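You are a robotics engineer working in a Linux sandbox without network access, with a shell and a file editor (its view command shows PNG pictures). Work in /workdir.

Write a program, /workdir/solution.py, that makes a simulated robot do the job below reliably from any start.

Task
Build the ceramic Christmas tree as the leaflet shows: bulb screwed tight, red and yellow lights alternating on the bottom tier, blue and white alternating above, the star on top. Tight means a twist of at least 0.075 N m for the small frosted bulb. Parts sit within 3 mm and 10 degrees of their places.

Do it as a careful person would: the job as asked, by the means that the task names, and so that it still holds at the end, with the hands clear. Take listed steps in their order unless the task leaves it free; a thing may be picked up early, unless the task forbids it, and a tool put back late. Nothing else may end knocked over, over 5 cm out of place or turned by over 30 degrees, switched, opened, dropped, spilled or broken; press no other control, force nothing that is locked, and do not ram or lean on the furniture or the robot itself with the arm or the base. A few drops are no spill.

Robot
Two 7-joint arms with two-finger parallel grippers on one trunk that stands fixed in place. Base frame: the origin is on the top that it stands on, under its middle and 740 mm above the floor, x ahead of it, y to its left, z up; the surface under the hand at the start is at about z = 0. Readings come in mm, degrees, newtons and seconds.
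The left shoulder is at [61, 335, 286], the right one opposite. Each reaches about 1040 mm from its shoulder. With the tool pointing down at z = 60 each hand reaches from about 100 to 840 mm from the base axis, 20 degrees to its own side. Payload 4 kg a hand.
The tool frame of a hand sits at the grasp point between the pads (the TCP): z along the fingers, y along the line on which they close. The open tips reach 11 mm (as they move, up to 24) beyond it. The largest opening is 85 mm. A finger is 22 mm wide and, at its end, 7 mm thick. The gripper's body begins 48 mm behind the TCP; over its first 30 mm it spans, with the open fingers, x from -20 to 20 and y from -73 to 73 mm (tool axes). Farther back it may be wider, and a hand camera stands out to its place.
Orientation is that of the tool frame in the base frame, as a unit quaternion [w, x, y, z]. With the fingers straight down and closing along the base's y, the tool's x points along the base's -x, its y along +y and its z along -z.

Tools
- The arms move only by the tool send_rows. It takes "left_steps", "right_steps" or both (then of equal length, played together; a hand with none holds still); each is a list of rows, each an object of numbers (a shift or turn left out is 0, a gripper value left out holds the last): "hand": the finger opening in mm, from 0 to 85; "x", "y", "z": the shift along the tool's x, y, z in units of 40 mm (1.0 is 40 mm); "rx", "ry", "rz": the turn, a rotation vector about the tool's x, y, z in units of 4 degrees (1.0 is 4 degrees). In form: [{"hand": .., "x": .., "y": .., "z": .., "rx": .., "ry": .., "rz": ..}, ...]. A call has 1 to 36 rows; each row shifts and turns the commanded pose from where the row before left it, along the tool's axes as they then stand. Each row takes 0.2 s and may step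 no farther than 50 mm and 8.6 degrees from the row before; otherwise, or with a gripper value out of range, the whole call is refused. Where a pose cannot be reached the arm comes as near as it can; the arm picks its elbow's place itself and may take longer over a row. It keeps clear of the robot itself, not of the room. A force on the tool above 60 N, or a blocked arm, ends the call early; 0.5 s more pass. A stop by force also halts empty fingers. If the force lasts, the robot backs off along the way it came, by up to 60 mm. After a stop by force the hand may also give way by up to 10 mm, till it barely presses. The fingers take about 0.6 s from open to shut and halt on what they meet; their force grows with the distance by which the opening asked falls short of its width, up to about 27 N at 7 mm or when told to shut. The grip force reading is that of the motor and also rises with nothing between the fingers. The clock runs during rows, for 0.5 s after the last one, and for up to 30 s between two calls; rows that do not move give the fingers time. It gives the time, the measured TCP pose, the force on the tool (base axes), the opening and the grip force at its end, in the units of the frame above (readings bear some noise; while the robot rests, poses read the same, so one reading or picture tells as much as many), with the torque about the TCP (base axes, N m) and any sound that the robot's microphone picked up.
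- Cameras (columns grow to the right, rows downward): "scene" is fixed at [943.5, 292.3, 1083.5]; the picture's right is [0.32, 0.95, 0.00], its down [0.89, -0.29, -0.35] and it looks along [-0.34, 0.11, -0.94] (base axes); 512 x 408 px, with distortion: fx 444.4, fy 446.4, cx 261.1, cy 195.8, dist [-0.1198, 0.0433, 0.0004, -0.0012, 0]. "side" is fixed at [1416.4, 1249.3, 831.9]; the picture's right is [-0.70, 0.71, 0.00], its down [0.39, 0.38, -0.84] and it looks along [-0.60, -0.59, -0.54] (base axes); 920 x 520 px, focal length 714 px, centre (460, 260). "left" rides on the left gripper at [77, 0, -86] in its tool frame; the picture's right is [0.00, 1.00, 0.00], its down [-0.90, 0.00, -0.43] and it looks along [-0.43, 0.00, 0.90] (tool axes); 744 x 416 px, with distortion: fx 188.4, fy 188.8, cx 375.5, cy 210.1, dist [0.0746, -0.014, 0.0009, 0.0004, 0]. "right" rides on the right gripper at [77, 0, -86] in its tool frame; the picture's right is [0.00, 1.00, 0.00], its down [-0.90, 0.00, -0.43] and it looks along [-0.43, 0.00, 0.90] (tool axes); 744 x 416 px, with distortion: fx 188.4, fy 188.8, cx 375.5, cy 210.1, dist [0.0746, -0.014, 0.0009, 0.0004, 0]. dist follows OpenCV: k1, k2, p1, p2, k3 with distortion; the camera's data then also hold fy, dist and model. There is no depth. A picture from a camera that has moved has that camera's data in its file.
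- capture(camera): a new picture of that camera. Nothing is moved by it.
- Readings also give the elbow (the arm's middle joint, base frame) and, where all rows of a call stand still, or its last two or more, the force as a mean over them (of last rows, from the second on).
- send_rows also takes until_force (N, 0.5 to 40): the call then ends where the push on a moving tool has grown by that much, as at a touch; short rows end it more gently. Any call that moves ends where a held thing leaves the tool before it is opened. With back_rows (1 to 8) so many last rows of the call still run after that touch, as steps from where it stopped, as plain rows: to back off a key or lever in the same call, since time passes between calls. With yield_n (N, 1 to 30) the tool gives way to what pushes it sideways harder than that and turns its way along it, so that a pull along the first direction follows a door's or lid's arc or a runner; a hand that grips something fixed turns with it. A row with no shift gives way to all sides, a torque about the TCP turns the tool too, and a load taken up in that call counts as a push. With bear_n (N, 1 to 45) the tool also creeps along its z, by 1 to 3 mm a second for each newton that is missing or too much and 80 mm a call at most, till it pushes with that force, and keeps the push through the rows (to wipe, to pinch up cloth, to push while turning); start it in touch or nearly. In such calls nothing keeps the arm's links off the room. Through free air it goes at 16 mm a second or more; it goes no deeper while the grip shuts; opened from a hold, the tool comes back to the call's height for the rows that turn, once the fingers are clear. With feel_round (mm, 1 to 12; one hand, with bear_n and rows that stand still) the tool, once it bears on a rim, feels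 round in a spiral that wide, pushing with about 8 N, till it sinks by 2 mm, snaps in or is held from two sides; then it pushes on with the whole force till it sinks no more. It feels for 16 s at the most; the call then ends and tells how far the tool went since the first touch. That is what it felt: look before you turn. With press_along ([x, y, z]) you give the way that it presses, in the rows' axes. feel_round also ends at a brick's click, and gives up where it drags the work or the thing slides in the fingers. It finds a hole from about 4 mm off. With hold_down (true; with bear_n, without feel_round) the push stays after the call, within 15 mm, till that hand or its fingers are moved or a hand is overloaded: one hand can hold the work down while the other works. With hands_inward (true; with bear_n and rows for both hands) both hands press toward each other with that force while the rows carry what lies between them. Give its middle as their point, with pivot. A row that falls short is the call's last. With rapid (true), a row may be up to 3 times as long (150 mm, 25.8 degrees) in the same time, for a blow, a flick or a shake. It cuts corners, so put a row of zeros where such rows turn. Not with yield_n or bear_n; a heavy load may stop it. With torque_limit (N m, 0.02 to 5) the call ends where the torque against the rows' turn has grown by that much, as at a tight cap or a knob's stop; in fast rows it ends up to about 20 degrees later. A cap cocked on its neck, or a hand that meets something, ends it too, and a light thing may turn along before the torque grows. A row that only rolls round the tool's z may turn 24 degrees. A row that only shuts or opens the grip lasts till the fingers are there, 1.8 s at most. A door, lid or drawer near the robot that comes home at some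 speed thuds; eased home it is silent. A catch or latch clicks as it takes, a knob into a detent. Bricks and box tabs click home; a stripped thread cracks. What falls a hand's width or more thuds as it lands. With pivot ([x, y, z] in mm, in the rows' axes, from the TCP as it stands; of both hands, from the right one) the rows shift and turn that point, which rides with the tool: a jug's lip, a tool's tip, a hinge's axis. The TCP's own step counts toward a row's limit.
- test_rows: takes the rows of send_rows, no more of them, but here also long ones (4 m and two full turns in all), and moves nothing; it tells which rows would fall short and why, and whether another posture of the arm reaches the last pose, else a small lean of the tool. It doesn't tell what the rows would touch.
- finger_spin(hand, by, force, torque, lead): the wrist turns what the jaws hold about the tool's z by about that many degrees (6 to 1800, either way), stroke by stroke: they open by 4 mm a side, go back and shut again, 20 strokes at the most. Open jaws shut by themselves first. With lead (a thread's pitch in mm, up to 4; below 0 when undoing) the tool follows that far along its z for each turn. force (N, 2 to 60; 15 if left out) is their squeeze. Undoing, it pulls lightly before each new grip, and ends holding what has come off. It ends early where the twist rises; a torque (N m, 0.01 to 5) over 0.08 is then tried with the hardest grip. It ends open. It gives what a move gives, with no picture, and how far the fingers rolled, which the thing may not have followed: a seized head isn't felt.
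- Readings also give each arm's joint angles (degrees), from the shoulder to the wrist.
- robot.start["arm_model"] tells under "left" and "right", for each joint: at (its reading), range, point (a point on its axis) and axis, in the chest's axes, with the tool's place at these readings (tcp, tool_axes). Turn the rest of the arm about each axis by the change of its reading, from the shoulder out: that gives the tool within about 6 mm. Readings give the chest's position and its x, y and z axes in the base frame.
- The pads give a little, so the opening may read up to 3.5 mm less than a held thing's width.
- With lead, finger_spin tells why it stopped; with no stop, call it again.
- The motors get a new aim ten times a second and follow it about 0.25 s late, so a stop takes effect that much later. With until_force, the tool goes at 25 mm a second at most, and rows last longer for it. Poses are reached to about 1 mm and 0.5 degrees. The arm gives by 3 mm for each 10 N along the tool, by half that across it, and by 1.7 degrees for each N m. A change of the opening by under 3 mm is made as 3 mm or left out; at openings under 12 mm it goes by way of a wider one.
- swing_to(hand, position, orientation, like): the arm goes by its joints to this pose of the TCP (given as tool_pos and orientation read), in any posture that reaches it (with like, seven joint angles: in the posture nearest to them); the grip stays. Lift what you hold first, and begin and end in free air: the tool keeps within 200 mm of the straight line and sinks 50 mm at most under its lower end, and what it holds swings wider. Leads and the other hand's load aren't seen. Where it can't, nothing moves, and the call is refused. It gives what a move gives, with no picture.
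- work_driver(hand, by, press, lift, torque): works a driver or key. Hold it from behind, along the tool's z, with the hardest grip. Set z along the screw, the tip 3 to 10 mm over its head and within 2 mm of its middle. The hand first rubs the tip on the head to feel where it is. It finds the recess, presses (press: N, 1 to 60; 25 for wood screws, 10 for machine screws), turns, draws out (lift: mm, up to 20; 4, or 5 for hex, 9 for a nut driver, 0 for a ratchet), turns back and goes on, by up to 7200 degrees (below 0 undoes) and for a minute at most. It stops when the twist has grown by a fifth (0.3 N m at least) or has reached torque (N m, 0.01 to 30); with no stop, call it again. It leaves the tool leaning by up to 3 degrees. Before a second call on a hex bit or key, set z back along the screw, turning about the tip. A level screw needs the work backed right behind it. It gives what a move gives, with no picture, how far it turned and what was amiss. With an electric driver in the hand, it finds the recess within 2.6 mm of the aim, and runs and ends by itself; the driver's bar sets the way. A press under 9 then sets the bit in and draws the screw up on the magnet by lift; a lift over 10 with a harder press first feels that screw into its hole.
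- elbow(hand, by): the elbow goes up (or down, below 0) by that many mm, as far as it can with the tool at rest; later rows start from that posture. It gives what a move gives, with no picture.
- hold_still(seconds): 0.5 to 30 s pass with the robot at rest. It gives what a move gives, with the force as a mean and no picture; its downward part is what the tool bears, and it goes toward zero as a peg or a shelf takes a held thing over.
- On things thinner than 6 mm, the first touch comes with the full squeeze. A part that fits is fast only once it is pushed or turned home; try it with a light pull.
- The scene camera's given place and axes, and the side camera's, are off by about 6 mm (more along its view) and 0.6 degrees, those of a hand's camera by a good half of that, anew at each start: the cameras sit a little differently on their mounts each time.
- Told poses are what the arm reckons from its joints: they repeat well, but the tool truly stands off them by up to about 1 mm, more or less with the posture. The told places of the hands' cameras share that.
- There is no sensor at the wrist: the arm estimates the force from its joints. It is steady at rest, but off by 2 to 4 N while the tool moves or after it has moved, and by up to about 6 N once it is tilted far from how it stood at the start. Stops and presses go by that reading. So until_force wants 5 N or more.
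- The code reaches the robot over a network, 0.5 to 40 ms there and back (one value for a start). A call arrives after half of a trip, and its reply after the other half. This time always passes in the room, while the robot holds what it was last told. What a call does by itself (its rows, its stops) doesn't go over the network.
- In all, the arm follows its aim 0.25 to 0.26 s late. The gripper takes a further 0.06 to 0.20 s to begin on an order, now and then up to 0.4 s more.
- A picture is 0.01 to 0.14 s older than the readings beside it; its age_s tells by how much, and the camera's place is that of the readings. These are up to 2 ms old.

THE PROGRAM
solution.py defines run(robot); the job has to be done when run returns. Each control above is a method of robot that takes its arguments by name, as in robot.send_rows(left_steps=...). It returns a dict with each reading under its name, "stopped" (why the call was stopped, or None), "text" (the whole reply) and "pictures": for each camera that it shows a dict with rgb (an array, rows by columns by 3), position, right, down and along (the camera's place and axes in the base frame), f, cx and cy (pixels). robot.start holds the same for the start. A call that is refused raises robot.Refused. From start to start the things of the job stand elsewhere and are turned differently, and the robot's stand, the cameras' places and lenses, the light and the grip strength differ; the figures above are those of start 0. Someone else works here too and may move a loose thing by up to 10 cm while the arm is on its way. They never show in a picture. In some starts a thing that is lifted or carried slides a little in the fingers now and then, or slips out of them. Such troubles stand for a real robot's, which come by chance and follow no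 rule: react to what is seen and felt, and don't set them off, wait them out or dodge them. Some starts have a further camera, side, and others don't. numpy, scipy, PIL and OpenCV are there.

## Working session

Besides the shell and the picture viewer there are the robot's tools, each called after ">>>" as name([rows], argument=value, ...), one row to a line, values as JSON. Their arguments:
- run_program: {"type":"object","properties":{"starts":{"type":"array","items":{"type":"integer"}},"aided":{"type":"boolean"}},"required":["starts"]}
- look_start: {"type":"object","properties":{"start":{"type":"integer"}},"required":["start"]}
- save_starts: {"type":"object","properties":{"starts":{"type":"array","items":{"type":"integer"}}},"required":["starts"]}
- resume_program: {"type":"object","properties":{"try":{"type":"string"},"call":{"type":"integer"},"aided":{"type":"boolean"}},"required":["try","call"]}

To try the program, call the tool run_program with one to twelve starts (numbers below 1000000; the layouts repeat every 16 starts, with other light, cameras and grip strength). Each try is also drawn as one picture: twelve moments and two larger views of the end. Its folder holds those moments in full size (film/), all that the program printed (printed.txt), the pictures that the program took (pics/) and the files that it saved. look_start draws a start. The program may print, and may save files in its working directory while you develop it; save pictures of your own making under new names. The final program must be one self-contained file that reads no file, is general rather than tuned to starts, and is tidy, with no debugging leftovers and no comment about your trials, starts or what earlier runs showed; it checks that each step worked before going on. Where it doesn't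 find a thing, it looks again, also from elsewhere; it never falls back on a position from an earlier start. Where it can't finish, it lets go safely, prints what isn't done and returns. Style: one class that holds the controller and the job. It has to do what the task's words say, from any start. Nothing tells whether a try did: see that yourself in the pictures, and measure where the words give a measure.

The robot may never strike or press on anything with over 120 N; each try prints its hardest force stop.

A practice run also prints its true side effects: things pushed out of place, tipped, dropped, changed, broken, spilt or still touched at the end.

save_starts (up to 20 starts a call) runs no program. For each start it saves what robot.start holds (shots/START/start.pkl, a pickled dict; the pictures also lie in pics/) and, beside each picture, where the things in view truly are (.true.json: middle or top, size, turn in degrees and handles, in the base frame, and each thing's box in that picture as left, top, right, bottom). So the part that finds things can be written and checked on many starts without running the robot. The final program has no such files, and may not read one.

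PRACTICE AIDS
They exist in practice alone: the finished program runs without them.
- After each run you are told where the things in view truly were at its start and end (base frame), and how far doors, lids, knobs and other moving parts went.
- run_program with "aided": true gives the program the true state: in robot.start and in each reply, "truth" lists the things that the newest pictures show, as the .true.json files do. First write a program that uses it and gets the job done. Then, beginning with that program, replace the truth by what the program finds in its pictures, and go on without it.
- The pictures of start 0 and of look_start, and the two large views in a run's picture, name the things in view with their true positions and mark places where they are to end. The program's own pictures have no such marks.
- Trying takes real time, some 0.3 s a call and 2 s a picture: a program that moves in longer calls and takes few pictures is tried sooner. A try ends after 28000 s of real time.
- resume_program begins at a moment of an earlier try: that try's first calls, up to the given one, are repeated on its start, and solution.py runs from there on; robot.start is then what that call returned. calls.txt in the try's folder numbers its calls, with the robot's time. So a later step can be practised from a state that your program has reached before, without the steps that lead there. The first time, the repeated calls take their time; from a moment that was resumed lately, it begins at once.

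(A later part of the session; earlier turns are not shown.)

```bash
cd /workdir && ls && wc -l src/*.py && cat src/a_head.py src/b_vision.py
```

```text
__pycache__
data
dev
pics
runs
shots
solution.py
src
start0
v
  103 src/a_head.py
  318 src/b_vision.py
   52 src/c_hand.py
  190 src/d_find.py
  204 src/e_move.py
   87 src/f_plan.py
  106 src/g_hand.py
  124 src/h_job.py
    4 src/z_run.py
 1188 total
"""Builds the ceramic Christmas tree with the left arm and its hand camera.

Lengths are in mm, angles in degrees, places in the robot's base frame. A thing's own frame has its
origin in the middle of its foot (of a light, the bulb and the star: the end of the stem) and z up
along its axis.
"""
from functools import lru_cache
from itertools import product
from types import SimpleNamespace as Record

import cv2
import numpy as np
from scipy.optimize import least_squares
from scipy.spatial import ConvexHull
from scipy.spatial.transform import Rotation

UP = np.array([0.0, 0.0, 1.0])
TABLE = ((380, 755), (-20, 870))                # x and y range of the table top that is searched
UPPER_ARM, FOREARM, WRIST = 420.5, 316.0, 309.0
# The leaflets' boards and the neighbouring kits as boxes: x range, y range, top.
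FURNITURE = [((0, 365 - 0.61 * z), (-10, 435), z + 25) for z in range(0, 265, 25)] + [
    ((0, 350), (425, 900), 270), ((0, 366), (425, 900), 15), ((0, 366), (-400, -10), 270), ((0, 800), (-400, -22), 110)]
# Where the camera looks down on the table from: x, y, yaw.
SURVEY = ((470, 760, -25), (470, 500, -25), (470, 220, -35), (560, 200, -90), (600, 520, -90), (600, 800, -90),
          (690, 740, -180), (690, 460, -180), (660, 170, -180), (580, 400, -270), (580, 660, -270))

PARTS = {("tray", None): 1, ("block", None): 1, ("star", None): 1, ("base", None): 1, ("large", None): 1,
         ("medium", None): 1, ("top", None): 1, ("bulb", None): 1,
         ("peg", "red"): 3, ("peg", "yellow"): 3, ("peg", "blue"): 3, ("peg", "white"): 3}
TIGHT = 0.12                                    # twist in N m to which the bulb is screwed
WOOD = {"tray": (40, 108), "block": (22.5, 65)}  # half sizes of the lights' tray and of the star's block
WOOD_TOP = 22.0
TRAY_HOLES = np.array([(x, y, WOOD_TOP) for x in (-21, 21) for y in range(-90, 91, 36)])
BULB_HOLE = np.array([0.0, -32.5, WOOD_TOP])    # in the block
STAR_FOOT = np.array([0.0, 32.5, 10.0])         # in the block

# Tiers. frills: the inner edge of each white frill as (radius between two tips, radius at a tip,
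# height, angle of a tip); sockets and bore: (radius, height).
TIERS = {
    "large": Record(frills=((64, 76, 12, 0), (44.8, 51.8, 32, 15)), sockets=(71, 20.5), bore=(16.6, 61)),
    "medium": Record(frills=((47.7, 56.6, 12, 0), (30, 34.4, 32, 15)), sockets=(51, 20.5), bore=(11.7, 58)),
    "top": Record(frills=((31.5, 36.7, 12, 0), (22, 25, 32, 15)), sockets=None, bore=(2.8, 62)),
}
# The bulk of the round things as discs (radius, top), widest first.
BULK = {
    "base": ((57, 18), (50, 32), (26, 46)),
    "large": ((81, 14), (77, 22), (56, 35), (44, 41), (34, 47), (26, 61)),
    "medium": ((61, 14), (57, 22), (38, 34), (29, 40), (24, 45), (19.5, 58)),
    "top": ((39, 14), (28, 34), (17, 44), (9, 62)),
}
# The bulk of a light and of the bulb as balls (place along the axis, radius).
BALLS = {"peg": ((3, 3), (10, 4), (17, 6.3), (24, 6.3), (32, 4)), "bulb": ((5, 6), (14, 7), (24, 9.5), (34, 11), (45, 9.5))}
LYING = {"peg": (21, 6.2), "bulb": (34, 11)}    # where along it a lying thing is gripped, and its axis's height
BASE_CIRCLES = ((25.4, 44.5), (46.1, 32.7))
# Profiles (height, radius) of the convex parts of turned things.
PEG_STEM = ((0, 2.6), (12, 2.6))
PEG_BODY = ((12, 5.9), (23, 6.2), (27, 5.2), (31, 3.6), (36, 0.5))
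BULB_THREAD = ((0, 4), (2, 5.7), (15, 5.7))
BULB_GLASS = tuple((34 - 20.5 * np.cos(a), 11 * np.sin(a)) for a in np.linspace(0.5, np.pi, 16))

# How the things are gripped. spares: by how much the fingers open wider than the thing on their way in; turns: the
# turns about its axis at which it can be taken. A style is (tilt of the hand against the thing, x and z of the grip
# point in the tool's frame, its place along the thing's axis, the width there). There are styles for an upright
# thing, for standing up a lying one, and for shifting a lying one.
LEANS = ((0, 0), (-14, -2), (14, 2), (-24, -4), (-32, -4), (24, 4), (32, 4))
ACROSS = ((90, 0), (-90, 0), (90, -7), (90, 7), (-90, -7), (-90, 7), (65, -7), (-65, 7), (115, 7), (-115, -7))
ALL_ROUND = range(0, 360, 15)
GRIPS = {
    "peg": Record(spares=(12, 7), turns=ALL_ROUND,
                  upright=[(tilt, x, 18, 22.5, 12.4) for tilt, x in LEANS + ((0, -7), (0, 7), (-14, 6), (14, -6))],
                  standing_up=[(tilt, -7.5, 20.4, 22, 12.4) for tilt in (40, 32, 50)],
                  shifting=[(tilt, x, 19.5 if tilt % 90 == 0 else 21, 21, 12.4) for tilt, x in ACROSS]),
    "bulb": Record(spares=(14, 7), turns=ALL_ROUND, upright=[(tilt, x, 15, 34, 21.6) for tilt, x in LEANS],
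                   standing_up=[(tilt, -4.5, 18, 34, 21.6) for tilt in (40, 32, 50)],
                   shifting=[(tilt, x, 17, 34, 21.6) for tilt, x in ACROSS] + [(90, -5, 16, 8, 11.5), (-90, 5, 16, 8, 11.5)]),
    "star": Record(spares=(15,), turns=(0, 180), upright=[(tilt, 0, 17, 37, 12.8) for tilt, _ in LEANS[:4]]),
    "large": Record(spares=(20,), turns=ALL_ROUND, upright=[(tilt, 0, 14, 54, 52) for tilt, _ in LEANS[:3]]),
    "medium": Record(spares=(20,), turns=ALL_ROUND, upright=[(tilt, 0, 15, 53, 38.8) for tilt, _ in LEANS[:3]]),
    "top": Record(spares=(20,), turns=ALL_ROUND, upright=[(tilt, 0, 16, 54, 17.6) for tilt, _ in LEANS[:3]]),
}
# Where each part goes: the part under it, its height on that part, how deep it enters, the steps in which it may be turned.
STACK = {"bulb": ("base", 40.5, 5.5, 15), "large": ("base", 32, 14, 15), "medium": ("large", 46.5, 14.5, 60),
         "top": ("medium", 43.5, 14.5, 30), "star": ("top", 50, 12, 60)}

# What an edge must stand out by, in each picture channel, as a share of the table's brightness.
NOISE = {"red": 0.06, "yellow": 0.06, "blue": 0.06, "green": 0.03, "white": 0.025, "shaded": 0.05, "light": 0.05, "frill": 0.1}


class TreeBuilder:
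    """The controller of the arm, the camera work and the job."""

    def __init__(self, robot):
        self.robot = robot
        self.random = np.random.default_rng(0)
        self.shoulder = np.add(robot.start["chest position"], robot.start["arm_model"]["left"]["point"][1])
        self.mount = np.zeros(6)    # shift and turn of the hand camera from its told place
        self.grey = np.ones(3)      # the table's colour in the pictures
        self.things = []            # the things whose places are known
        self.held = None            # the thing in the fingers
        self.hold = None            # the tool's frame in that of the held thing
        self.width = 0              # the opening with which it is held
        self.lost_at = None         # where a thing last went missing
        self.read(robot.start)

    # ------------------------------------------------------------------ geometry

    @staticmethod
    def turn(axis, degrees):
        return Rotation.from_euler(axis, degrees, degrees=True).as_matrix()

    @classmethod
    def hand_axes(cls, angles):
        """Tool axes for (yaw, roll, tilt): the camera faces along yaw, and the fingers lean that way by tilt."""
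        return cls.turn("ZXY", np.multiply(angles, (1, 1, -1))) * (-1, 1, -1)

    @staticmethod
    def heading(vector):
        return float(np.degrees(np.arctan2(vector[1], vector[0])))

    @staticmethod
    def wrap(angle, period=360):
        return (angle + period / 2) % period - period / 2

    @classmethod
    def thing(cls, kind, position, yaw=0.0, colour=None):
        return Record(kind=kind, colour=colour, p=np.array(position, float), R=cls.turn("z", yaw), seat=None)

    @staticmethod
    def upright(frame):
        return frame.R[2, 2] > 0.7

    @staticmethod
    def chain(*frames):
        """The frame that results where each frame is given in the one before it."""
        p, R = np.zeros(3), np.eye(3)
        for frame in frames:
            p, R = p + R @ frame.p, R @ frame.R
        return Record(p=p, R=R)

    @staticmethod
    def inverse(frame):
        return Record(p=-frame.p @ frame.R, R=frame.R.T)

    @classmethod
    def frame(cls, pose):
        """The tool's frame at a pose (x, y, z, yaw, roll, tilt)."""
        return Record(p=pose[:3], R=cls.hand_axes(pose[3:]))

    @staticmethod
    def pose_of(frame):
        return np.r_[frame.p, Rotation.from_matrix(frame.R * (-1, 1, -1)).as_euler("ZXY", degrees=True) * (1, 1, -1)]

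    @staticmethod
    def on(thing, points):
        """Points of a thing's own frame in the base frame."""
        return np.asarray(points, float) @ thing.R.T + thing.p

    @staticmethod
    def ring(radius, height, count, centre=(0, 0)):
        angles = np.arange(count) * 2 * np.pi / count
        return np.c_[centre[0] + radius * np.cos(angles), centre[1] + radius * np.sin(angles), np.full(count, height)]

    # ------------------------------------------------------------------ pictures

    def as_view(self, picture, tool, opening):
        view = Record(picture=picture, tool=tool, opening=opening, channels={})
        self.place_camera(view)
        return view

    def place_camera(self, view):
        """Sets the camera's pose, corrected for its mount, and marks the pixels that the hand hides."""
        view.eye, view.axes = self.mounted(view.picture, self.mount)
        view.free = np.zeros(view.picture["rgb"].shape[:2], np.uint8)
        view.free[3:-3, 3:-3] = 1
        for low, high in self.hand_boxes(view.opening)[:-1]:
            low = np.maximum(low, (-99, -99, -85))
            self.hide(view, self.on(view.tool, list(product(*zip(low, high)))))

    def hide(self, view, corners):
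        cv2.fillConvexPoly(view.free, cv2.convexHull(np.round(self.project(view, corners)).astype(np.int32)), 0)

    @staticmethod
    def mounted(picture, mount):
        axes = np.array([picture["right"], picture["down"], picture["along"]], float).T
        return picture["position"] + axes @ mount[:3], axes @ Rotation.from_rotvec(mount[3:], degrees=True).as_matrix()

    @staticmethod
    def project(view, points):
        """Pixel places of points; those outside the lens's field land far outside the picture."""
        picture = view.picture
        local = ((points - view.eye) @ view.axes).astype(np.float32)
        depth = np.maximum(local[..., 2], np.hypot(local[..., 0], local[..., 1]) / 2.4 + 1e-3)
        x, y = local[..., 0] / depth, local[..., 1] / depth
        k1, k2, p1, p2, k3 = map(float, picture.get("dist", (0,) * 5))
        r2 = x * x + y * y
        radial = 1 + r2 * (k1 + r2 * (k2 + r2 * k3))
        u = x * radial + 2 * p1 * x * y + p2 * (r2 + 2 * x * x)
        v = y * radial + 2 * p2 * x * y + p1 * (r2 + 2 * y * y)
        return np.stack([u * picture["f"] + picture["cx"], v * picture.get("fy", picture["f"]) + picture["cy"]], -1)

    @staticmethod
    def sample(image, pixels, border=cv2.BORDER_REPLICATE):
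        pixels = np.asarray(pixels, np.float32)
        grid = pixels.reshape(-1, pixels.shape[-2], 2)
        values = cv2.remap(image, grid, None, cv2.INTER_LINEAR, borderMode=border)
        return values.reshape(pixels.shape[:-1] + image.shape[2:])

    def visible(self, view, pixels):
        return self.sample(view.free, pixels, cv2.BORDER_CONSTANT) > 0

    def channel(self, view, name):
        """One quality of a picture, such as its redness, measured against the table's grey."""
        if name not in view.channels:
            r, g, b = cv2.split(cv2.GaussianBlur((view.picture["rgb"] / self.grey).astype(np.float32), (0, 0), 0.6))
            view.channels.update(
                red=r - np.maximum(2 * g - b, b), yellow=np.minimum(r, g) - b, blue=b - np.maximum(r, g),
                green=g - np.maximum(r, b), white=(np.minimum(r, g) + 2 * b) / 3, light=(r + g) / 2, frill=(r + b) / 2,
                wood=r - b, shaded=cv2.merge((r, g, b)))
            white = view.channels["white"]
            view.channels["pale"] = white - cv2.medianBlur(np.clip(white * 128, 0, 255).astype(np.uint8), 45) / np.float32(128)
        return view.channels[name]

    @staticmethod
    def over_table(points, margin=0):
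        (x0, x1), (y0, y1) = TABLE
        x, y = points[..., 0], points[..., 1]
        return (x > x0 + margin) & (x < x1 - margin) & (y > y0 + margin) & (y < y1 - margin)

    @staticmethod
    def table_grid(height, step=1.5):
        (x0, x1), (y0, y1) = TABLE
        x, y = np.meshgrid(np.arange(x0 - 15, x1 + 15, step), np.arange(y0 - 15, y1 + 15, step), indexing="ij")
        return np.stack([x, y, np.full_like(x, height)], -1)

    def top_view(self, views, name, height):
        """A map of the table as seen from above, sharp at that height: the median of all views."""
        grid = self.table_grid(height)
        layers, count = [], 0
        for view in views:
            pixels = self.project(view, grid)
            reach = np.linalg.norm(grid[..., :2] - view.eye[:2], axis=-1)
            good = self.visible(view, pixels) & (reach < 1.1 * (view.eye[2] - height))
            layers.append(np.where(good, self.sample(self.channel(view, name), pixels), 9))
            count = count + good
        ranked = np.sort(layers, axis=0)
        layer = sum(np.take_along_axis(ranked, np.maximum(i, 0)[None], 0)[0] for i in ((count - 1) // 2, count // 2)) / 2
        layer[count == 0] = np.median(layer[count > 0]) if count.any() else 0
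        return layer.astype(np.float32)

    def candidates(self, layer, inside, outside, yaws=(0,), count=1, least=0.02):
        """The places (x, y, yaw) where a map is highest at a shape's inside points and low at its outside points."""
        grid = self.table_grid(0)
        step = grid[1, 0, 0] - grid[0, 0, 0]
        half = int(np.linalg.norm(np.r_[inside, outside][:, :2], axis=1).max() / step) + 3
        scores = []
        for yaw in yaws:
            kernel = np.zeros((2 * half + 1, 2 * half + 1), np.float32)
            for points, sign in ((inside, 1), (outside, -1)):
                cells = np.round(points @ self.turn("z", yaw).T / step).astype(int)[:, :2] + half
                np.add.at(kernel, tuple(cells.T), sign / len(points))
            scores.append(cv2.filter2D(layer, -1, cv2.GaussianBlur(kernel, (0, 0), 0.7), borderType=cv2.BORDER_REPLICATE))
        score, best = np.max(scores, 0) * self.over_table(grid), np.argmax(scores, 0)
        cells = map(tuple, np.argwhere((score >= cv2.dilate(score, np.ones((9, 9), np.uint8))) & (score > least)))
        return [(*grid[cell][:2], yaws[best[cell]]) for cell in sorted(cells, key=lambda cell: -score[cell])[:count]]

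    # ------------------------------------------------------------------ how the things look

    @classmethod
    def convex_parts(cls, thing):
        """The small things as convex parts, each with the channel in which it stands out."""
        def turned(profile):
            return np.vstack([cls.ring(radius, height, 24) for height, radius in profile])

        if thing.kind == "peg":
            return [(thing.colour, turned(PEG_BODY)), (thing.colour, turned(PEG_STEM))]
        if thing.kind == "bulb":
            return [("white", turned(BULB_GLASS)), ("yellow", turned(BULB_THREAD))]
        parts = []
        for tip in range(0, 360, 72):
            corners = [(radius * np.sin(np.radians(tip + side)), y, 36.5 + radius * np.cos(np.radians(tip + side)))
                       for radius, side, half in ((24, 0, 2.5), (10.3, 36, 2.5), (10.3, -36, 2.5), (0, 0, 6.4))
                       for y in (-half, half)]
            parts.append(("yellow", np.array(corners)))
        return parts + [("yellow", turned(((12, 5.8), (18, 5.5), (24, 3))))]

    @classmethod
    def silhouette(cls, thing, eye):
        """The outline of a small thing as seen from eye, given in the thing's frame."""
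        parts = cls.convex_parts(thing)
        ray = parts[0][1].mean(0) - eye
        distance = np.linalg.norm(ray)
        side = np.cross(ray, (0.6, 0.8, 0.01))
        frame = np.array([side, np.cross(side, ray), ray])
        frame /= np.linalg.norm(frame, axis=1, keepdims=True)

        def flat(points):
            local = (points - eye) @ frame.T
            return local[:, :2] / local[:, 2:] * distance

        hulls = [ConvexHull(flat(corners)) for _, corners in parts]
        for (name, corners), hull in zip(parts, hulls):
            loop = np.r_[hull.vertices, hull.vertices[0]]
            along = np.r_[0, np.cumsum(np.linalg.norm(np.diff(hull.points[loop], axis=0), axis=1))]
            marks = np.arange(0, along[-1], distance / 190)
            points, ahead = (np.stack([np.interp(marks + shift, along, c, period=along[-1]) for c in corners[loop].T], 1)
                             for shift in (0, 0.2))
            keep = np.ones(len(points), bool)
            for other in hulls:
                if other is not hull:
                    keep &= (flat(points) @ other.equations[:, :2].T + other.equations[:, 2]).max(1) > 0.6
            yield name, points[keep], ahead[keep]

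    @classmethod
    def frill(cls, shape, angles):
        inner, outer, height, tip = shape
        radius = inner + (outer - inner) * (1 - np.abs(cls.wrap(angles - tip, 30)) / 15) ** 1.9
        return np.c_[radius * np.cos(np.radians(angles)), radius * np.sin(np.radians(angles)), np.full(len(angles), height)]

    @classmethod
    def sockets(cls, kind):
        return cls.ring(*TIERS[kind].sockets, 6)

    @classmethod
    def markings(cls, thing, eye):
        """The edges on a large thing that can be seen from eye, given in the thing's frame."""
        def circle(name, radius, height, centre=(0, 0), dark_inside=True):
            points = cls.ring(radius, height, int(10 + 2.5 * radius), centre)
            radial = points - (centre[0], centre[1], height)
            return name, points, points + np.cross(UP, radial) * (-0.2 if dark_inside else 0.2) / radius

        def facing(curve, slope):
            name, points, ahead = curve
            normal = points * (1, 1, 0) / np.hypot(*points.T[:2])[:, None] * np.tan(np.radians(slope)) + UP
            keep = ((eye - points) * normal).sum(1) > 0
            return name, points[keep], ahead[keep]

        def rectangle(x, y):
            corners = np.array([(x, -y, WOOD_TOP), (x, y, WOOD_TOP), (-x, y, WOOD_TOP), (-x, -y, WOOD_TOP)])
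            for a, b in zip(corners, np.roll(corners, -1, 0)):
                points = np.linspace(a, b, 14)[1:-1]
                yield "light", points, points + (b - a) * 0.002

        if thing.kind == "tray":
            return [circle("light", 3, WOOD_TOP, hole) for hole in TRAY_HOLES]
        if thing.kind == "block":
            return [circle("light", 6.5, WOOD_TOP, BULB_HOLE), *rectangle(*WOOD["block"])]
        if thing.kind == "base":
            boss, shelf = (circle("white", *size, dark_inside=False) for size in BASE_CIRCLES)
            return [circle("frill", 8, 46), boss, facing(shelf, 40)]
        tier = TIERS[thing.kind]
        curves = [circle("green" if tier.sockets else "light", *tier.bore)]
        angles = np.arange(1.25, 360, 2.5)
        for shape, slope in zip(tier.frills, (68, 55)):
            bare = np.abs(cls.wrap(angles, 60)) > (8 if tier.sockets and shape is tier.frills[0] else 0)
            curves.append(facing(("frill", cls.frill(shape, angles[bare]), cls.frill(shape, angles[bare] - 0.2)), slope))
        if tier.sockets:
            curves += [facing(circle("light", 3, hole[2], hole), 50) for hole in cls.sockets(thing.kind)]
        return curves

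    def edges(self, thing, views, gap):
        """Per view and channel: points on the thing's edges, and the step in pixels to their bright side."""
        found = []
        for view in views:
            eye = (view.eye - thing.p) @ thing.R
            small = thing.kind in ("peg", "bulb", "star")
            curves = list(self.silhouette(thing, eye) if small else self.markings(thing, eye))
            for name in sorted({curve[0] for curve in curves if len(curve[1])}):
                points, ahead = (np.vstack([curve[i] for curve in curves if curve[0] == name]) for i in (1, 2))
                pixels = self.project(view, self.on(thing, points))
                along = self.project(view, self.on(thing, ahead)) - pixels
                step = along[:, ::-1] * (gap, -gap) / (np.linalg.norm(along, axis=1, keepdims=True) + 1e-9)
                keep = self.visible(view, pixels - step) & self.visible(view, pixels + step)
                if thing is self.held and name == "white":
                    name = "shaded"
                elif thing.colour == "white" and self.upright(thing):
                    keep &= points[:, 2] > 19       # below that, a standing light is darker than the table
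                if keep.any():
                    found.append((view, name, points[keep], step[keep]))
        return found

    def contrast(self, edges, positions, axes):
        """For each of several poses, by how many noise levels each edge point stands out."""
        columns = [np.zeros((len(positions), 0))]
        for view, name, points, step in edges:
            pixels = self.project(view, points @ axes.transpose(0, 2, 1) + positions[:, None])
            image = self.channel(view, name)
            rise = (self.sample(image, pixels + step) - self.sample(image, pixels - step)) / NOISE[name]
            columns.append(np.abs(rise).mean(-1) if name == "shaded" else rise)
        return np.hstack(columns)

    def judge(self, thing, views):
        """Notes the share of a thing's edges that the views show, and how sharply; returns that share."""
        values = self.contrast(self.edges(thing, views, 1.0), thing.p[None], thing.R[None])
        thing.seen, thing.sharp = (np.tanh(values).mean(), np.arcsinh(values).mean()) if values.size >= 12 else (0.0, 0.0)
        return thing.seen

    def fit(self, thing, views, spread, frame=np.eye(3), caution=0.01):
        """Moves a thing's pose onto its edges in the views; spread is how far (3 shifts, 3 turns) it may be off."""
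        spread = np.array(spread, float)
        free = spread > 0
        middle = UP * {"peg": 20, "bulb": 34, "star": 36}.get(thing.kind, 20)
        centre, axes = self.on(thing, middle), thing.R

        def poses(shares):
            change = np.zeros((len(shares), 6))
            change[:, free] = shares * spread[free]
            turned = Rotation.from_rotvec(change[:, 3:] @ frame.T, degrees=True).as_matrix() @ axes
            return centre + change[:, :3] @ frame.T - turned @ middle, turned

        mean, scatter = np.zeros(free.sum()), np.eye(free.sum())
        for gap in (2.0, 1.4, 0.9, 0.9):
            edges = self.edges(thing, views, gap)
            if not edges:
                break
            for _ in range(2):
                shares = self.random.multivariate_normal(mean, scatter, 45 * free.sum())
                score = np.arcsinh(self.contrast(edges, *poses(shares))).mean(1) - caution * (shares ** 2).sum(1)
                best = shares[np.argsort(-score)[:len(shares) // 9]]
                mean, scatter = best.mean(0), 0.85 * np.cov(best.T).reshape(scatter.shape) + 0.15 * scatter
            (thing.p,), (thing.R,) = poses(mean[None])
        return self.judge(thing, views)
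```

```bash
cd /workdir && cat src/c_hand.py src/d_find.py
```

```text
    # ------------------------------------------------------------------ the hand and the arm

    @staticmethod
    def finger_tip(opening):
        """How far the finger tips reach beyond the TCP."""
        return float(np.interp(opening, (0, 25, 40, 52, 65, 75, 85), (24.2, 24, 23, 21.5, 18.5, 15.5, 11)))

    @classmethod
    def hand_boxes(cls, opening):
        """The hand as boxes (low corner, high corner) in the tool's frame."""
        tip, gap = cls.finger_tip(opening), opening / 2
        finger = [((-11, gap, tip - 38), (11, gap + 7.5, tip)),
                  ((-8, gap + 7, tip - 38), (8, gap + 14, tip - 4)),
                  ((-20, gap * 0.6 + 3, -78), (20, gap + 18, tip - 37)),
                  ((-15, gap, -78), (15, min(gap + 42, 74), tip - 44))]
        mirrored = [((low[0], -high[1], low[2]), (high[0], -low[1], high[2])) for low, high in finger]
        span = min(gap + 58, 74)
        return finger + mirrored + [((-20, -span, -100), (20, span, -48)), ((-38, -45, -150), (38, 45, -78)),
                                    ((38, -25, -112), (97, 25, -70))]

    @classmethod
    @lru_cache
    def hand_points(cls, opening):
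        """Points all over the hand and the wrist, in the tool's frame."""
        clouds = [cls.ring(50, height, 24) for height in range(-300, -149, 25)]
        for low, high in cls.hand_boxes(opening):
            spacing = 6 if high[2] > 0 else 11
            grid = np.array(list(product(*(np.linspace(a, b, int((b - a) / spacing) + 2) for a, b in zip(low, high)))))
            clouds.append(grid[((grid == low) | (grid == high)).any(1)])
        return np.vstack(clouds)

    def posture(self, pose):
        """The arm with its elbow up: points along it, its stretch, and its last three joint angles."""
        axes = self.hand_axes(pose[3:])
        wrist = pose[:3] - WRIST * axes[:, 2]
        line = wrist - self.shoulder
        stretch = np.linalg.norm(line)
        line /= stretch
        across = np.cross(UP, line) / np.hypot(*line[:2])
        along = min((stretch ** 2 + UPPER_ARM ** 2 - FOREARM ** 2) / (2 * stretch), UPPER_ARM)
        elbow = self.shoulder + along * line + np.sqrt(UPPER_ARM ** 2 - along ** 2) * np.cross(line, across)
        forearm = (wrist - elbow) / np.linalg.norm(wrist - elbow)
        hinge = np.cross(forearm, axes[:, 2])

        def between(a, b, axis):
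            return np.degrees(np.arctan2(np.cross(a, b) @ axis, a @ b))

        joints = (between(across, hinge, forearm), np.degrees(np.arccos(forearm @ axes[:, 2])),
                  self.wrap(between(hinge, -axes[:, 1], axes[:, 2]) + 8))
        links = np.r_[np.linspace(self.shoulder, elbow, 9)[4:], np.linspace(elbow, wrist, 7)[1:]]
        return links, stretch, joints

    # ------------------------------------------------------------------ finding the things

    @staticmethod
    def prisms(thing):
        """A thing's bulk as upright prisms: x, y, heading, half length, half width, rounding, top."""
        x, y, z = thing.p
        axis = thing.R[:, 2]
        yaw = np.degrees(np.arctan2(thing.R[1, 0], thing.R[0, 0]))
        if thing.kind in WOOD:
            return [(x, y, yaw, *WOOD[thing.kind], 0, WOOD_TOP)]
        if thing.kind == "star":
            return [(x, y, yaw, 23, 3, 0, z + 46), (x, y, yaw, 2, 0, 6.5, z + 61)]
        if thing.kind in BULK:
            return [(x, y, 0, 0, 0, radius, z + top) for radius, top in BULK[thing.kind]]
        balls = BALLS[thing.kind]
        if axis[2] > 0.9:
            return [(x, y, 0, 0, 0, max(radius for _, radius in balls), z + sum(balls[-1]))]
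        return [(*(thing.p + along * axis)[:2], 0, 0, 0, radius, z + along * axis[2] + radius) for along, radius in balls]

    @staticmethod
    def gaps(points, prisms):
        """Horizontal and vertical distance of each point from each prism; below zero within it."""
        x, y, yaw, length, width, rounding, top = np.array(prisms, float).reshape(-1, 7).T
        dx, dy = points[..., :1] - x, points[..., 1:2] - y
        cos, sin = np.cos(np.radians(yaw)), np.sin(np.radians(yaw))
        a, b = np.abs(dx * cos + dy * sin) - length, np.abs(dy * cos - dx * sin) - width
        beside = np.hypot(np.maximum(a, 0), np.maximum(b, 0)) + np.minimum(np.maximum(a, b), 0) - rounding
        return beside, points[..., 2:] - top

    def covered(self, points, things, margin):
        """Which points lie within a margin of the ground that these things cover."""
        prisms = [prism for thing in things for prism in self.prisms(thing)[:1 if thing.kind in BULK else None]]
        return (self.gaps(np.asarray(points, float), prisms)[0] < margin).any(-1)

    def close_views(self, thing, views, count=4):
        middle = self.on(thing, UP * 20)
        views = [view for view in views if self.visible(view, self.project(view, middle[None]))[0]]
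        return sorted(views, key=lambda view: np.linalg.norm(view.eye - middle))[:count]

    def best_fit(self, guesses, views, spread):
        """Fits each guess at a thing and returns the one that the views show best."""
        for guess in guesses:
            self.fit(guess, self.close_views(guess, views), spread)
        return max(guesses, key=lambda guess: guess.sharp)

    def table_colour(self, views):
        grid = self.table_grid(0, 12).reshape(-1, 3)
        colours = []
        for view in views:
            pixels = self.project(view, grid)
            colours.append(self.sample(view.picture["rgb"], pixels)[self.visible(view, pixels)])
        return np.median(np.vstack(colours), axis=0)

    def wood_places(self, layer, half_x, half_y):
        """Where a wooden board of this size may lie."""
        x, y = np.meshgrid(np.arange(-half_x - 6, half_x + 7, 3), np.arange(-half_y - 6, half_y + 7, 3))
        points = np.c_[x.ravel(), y.ravel(), np.zeros(x.size)]
        inside = (np.abs(points[:, 0]) < half_x) & (np.abs(points[:, 1]) < half_y)
        return self.candidates(np.clip(layer, 0, 0.35), points[inside], points[~inside], range(0, 180, 3))

    def hole_pixel(self, view, hole, reach):
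        """The pixel at the middle of a tray hole that lies within reach of the given place, if it is in plain view."""
        offsets = np.arange(-reach - 9, reach + 9.1, 0.5)
        patch = np.stack([*np.meshgrid(offsets, offsets, indexing="ij"), np.zeros((len(offsets),) * 2)], -1) + hole
        pixels = self.project(view, patch)
        light = self.sample(self.channel(view, "light"), pixels)
        spots = cv2.GaussianBlur(light, (0, 0), 9) - cv2.GaussianBlur(light, (0, 0), 3)
        middle = patch[18:-18, 18:-18].reshape(-1, 3)[spots[18:-18, 18:-18].argmax()]
        radius = np.linalg.norm(patch - middle, axis=-1)
        wood, dark = np.median(light[abs(radius - 7) < 1]), light[radius < 3].min()
        if dark > 0.7 * wood or light[abs(radius - 7) < 1].min() < 0.75 * wood or not self.visible(view, pixels)[radius < 8].all():
            return None
        weight = np.clip(((wood - light) / (wood - dark) - 0.3) / 0.4, 0, 1) * (radius < 6.5)
        return self.project(view, (patch * weight[..., None]).sum((0, 1)) / weight.sum())

    def calibrate(self, views):
        """Finds how the camera sits on its mount from the tray's holes. Returns whether that worked."""
        self.grey = self.table_colour(views)
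        for view in views:
            view.channels.clear()
        places = self.wood_places(self.top_view(views, "wood", WOOD_TOP), *WOOD["tray"])
        if not places:
            return False
        guess = np.r_[self.mount, places[0]]

        def holes(values):
            return self.on(self.thing("tray", (*values[6:8], 0), values[8]), TRAY_HOLES)

        def errors(values):
            lenses = [self.mounted(view.picture, values[:6]) for view in views]
            places = holes(values)
            return np.concatenate([self.project(Record(picture=views[i].picture, eye=lenses[i][0], axes=lenses[i][1]), places[j])
                                   - pixel for i, j, pixel in sightings] + [values[:6] * (0.01, 0.01, 0.01, 0.1, 0.1, 0.1)])

        for reach in (14, 4):
            sightings = [(i, j, self.hole_pixel(view, hole, reach)) for i, view in enumerate(views)
                         for j, hole in enumerate(holes(guess)) if np.linalg.norm((hole - view.eye)[:2]) < 240]
            sightings = [sighting for sighting in sightings if sighting[2] is not None]
            if len(sightings) < 24:
                return False
            result = least_squares(lambda change: errors(guess + change - 1), np.ones(9), loss="soft_l1", f_scale=0.3, diff_step=0.02)
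            guess = guess + result.x - 1
            self.mount = guess[:6]
            for view in views:
                self.place_camera(view)
        return np.median(np.abs(result.fun)) < 0.3

    def all_of(self, kind, colour=None):
        return [thing for thing in self.things if thing.kind == kind and colour in (None, thing.colour)]

    def one(self, kind):
        if not self.all_of(kind):
            raise RuntimeError(f"the {kind} is not to be seen")
        return self.all_of(kind)[0]

    def missing(self):
        """The (kind, colour) of the things whose places aren't known."""
        return [part for part, count in PARTS.items() if len(self.all_of(*part)) < count]

    def take_stock(self, views):
        """Adds the missing things that these views show to the known ones."""
        maps = {}

        def layer(name, height):
            if (name, height) not in maps:
                maps[name, height] = self.top_view(views, name, height)
            return np.where(self.covered(self.table_grid(0), self.things, 2), np.median(maps[name, height]), maps[name, height])

        for kind, colour in self.missing():
            finder = {"tray": self.find_wood, "block": self.find_wood, "star": self.find_star,
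                      "bulb": self.find_small, "peg": self.find_small}.get(kind, self.find_ceramic)
            for thing in sorted(finder(views, layer, kind, colour), key=lambda thing: -thing.sharp):
                middle = self.on(thing, UP * 20)
                others = [other for other in self.things if not thing.seat or other is not thing.seat.host]
                if ((kind, colour) in self.missing() and thing.seen > 0.5 and self.over_table(middle)
                        and not self.covered(middle, others, 4)):
                    self.things.append(thing)

    def find_wood(self, views, layer, kind, colour):
        return [self.best_fit([self.thing(kind, (x, y, 0) + self.turn("z", yaw)[:, 1] * shift, yaw + turn)
                               for shift in (-10, -5, 0, 5, 10) for turn in (0, 180)], views, (2, 2, 0, 0, 0, 1.5))
                for x, y, yaw in self.wood_places(layer("wood", WOOD_TOP), *WOOD[kind])]

    def find_star(self, views, layer, kind, colour):
        return [self.best_fit([self.seated(kind, None, self.seat(block, STAR_FOOT, 12), turn) for turn in range(0, 180, 30)],
                              views, (0.5, 0.5, 0.3, 1, 1, 12)) for block in self.all_of("block")]

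    def find_ceramic(self, views, layer, kind, colour):
        """The base or a tier, standing on the table."""
        radius = BULK[kind][0][0]
        shown = np.clip(layer("white", 28), 0, 1.6) if kind == "base" else np.clip(layer("green", 28), 0, 0.15)
        inside = np.vstack([self.ring(share * radius, 0, 60) for share in (0.45, 0.55, 0.65, 0.75)])
        turn = 4 * (kind != "base")
        found = []
        for x, y, _ in self.candidates(shown, inside, self.ring(radius + 6, 0, 90), count=2):
            best = self.thing(kind, (x, y, 0))
            for spread, step in ((3, 10), (1.5, 15)):
                guesses = [self.chain(best, self.thing(None, (0, 0, 0), yaw)) for yaw in range(0, 60 if turn else 1, step)]
                best = self.best_fit([self.thing(kind, guess.p, self.heading(guess.R[:, 0])) for guess in guesses],
                                     views, (spread, spread, 0, 0, 0, turn))
            found.append(best)
        return found

    def laid(self, kind, middle, heading, colour=None):
        """A light or the bulb on its side, its thickest place over middle, its tip towards heading."""
        along, height = LYING[kind]
        thing = self.thing(kind, (middle[0], middle[1], height), 0, colour)
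        thing.R = self.turn("z", heading) @ self.turn("y", 90)
        thing.p -= along * thing.R[:, 2]
        return thing

    def find_small(self, views, layer, kind, colour):
        """The bulb or the lights of one colour: standing, in the tray or lying."""
        count = PARTS[kind, colour] - len(self.all_of(kind, colour))
        name = "pale" if colour in (None, "white") else colour
        found = []
        if kind == "peg":
            inside = np.r_[self.ring(1.5, 0, 6), self.ring(4, 0, 12)]
            for x, y, _ in self.candidates(np.maximum(layer(name, 22), -0.05), inside, self.ring(9, 0, 24), count=count + 4):
                found.append(self.best_fit([self.thing(kind, (x, y, 0), 0, colour)], views, (2, 2, 0, 0, 0, 0)))
        profile = PEG_STEM + PEG_BODY if kind == "peg" else BULB_GLASS
        along = np.arange(profile[0][0], profile[-1][0], 1.5)
        radius = np.interp(along, *zip(*profile))
        inside, outside = (np.vstack([np.c_[along - LYING[kind][0], side * width, 0 * along] for side in (-1, 1)])
                           for width in (radius / 2, radius + 3))
        for x, y, yaw in self.candidates(np.maximum(layer(name, 8), -0.05), inside, outside, range(0, 360, 15), count + 2):
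            guesses = [self.laid(kind, (x, y), yaw + turn, colour) for turn in (0, 180)]
            found.append(self.best_fit(guesses, views, (3, 3, 0, 0, 0, 8)))
        return found
```

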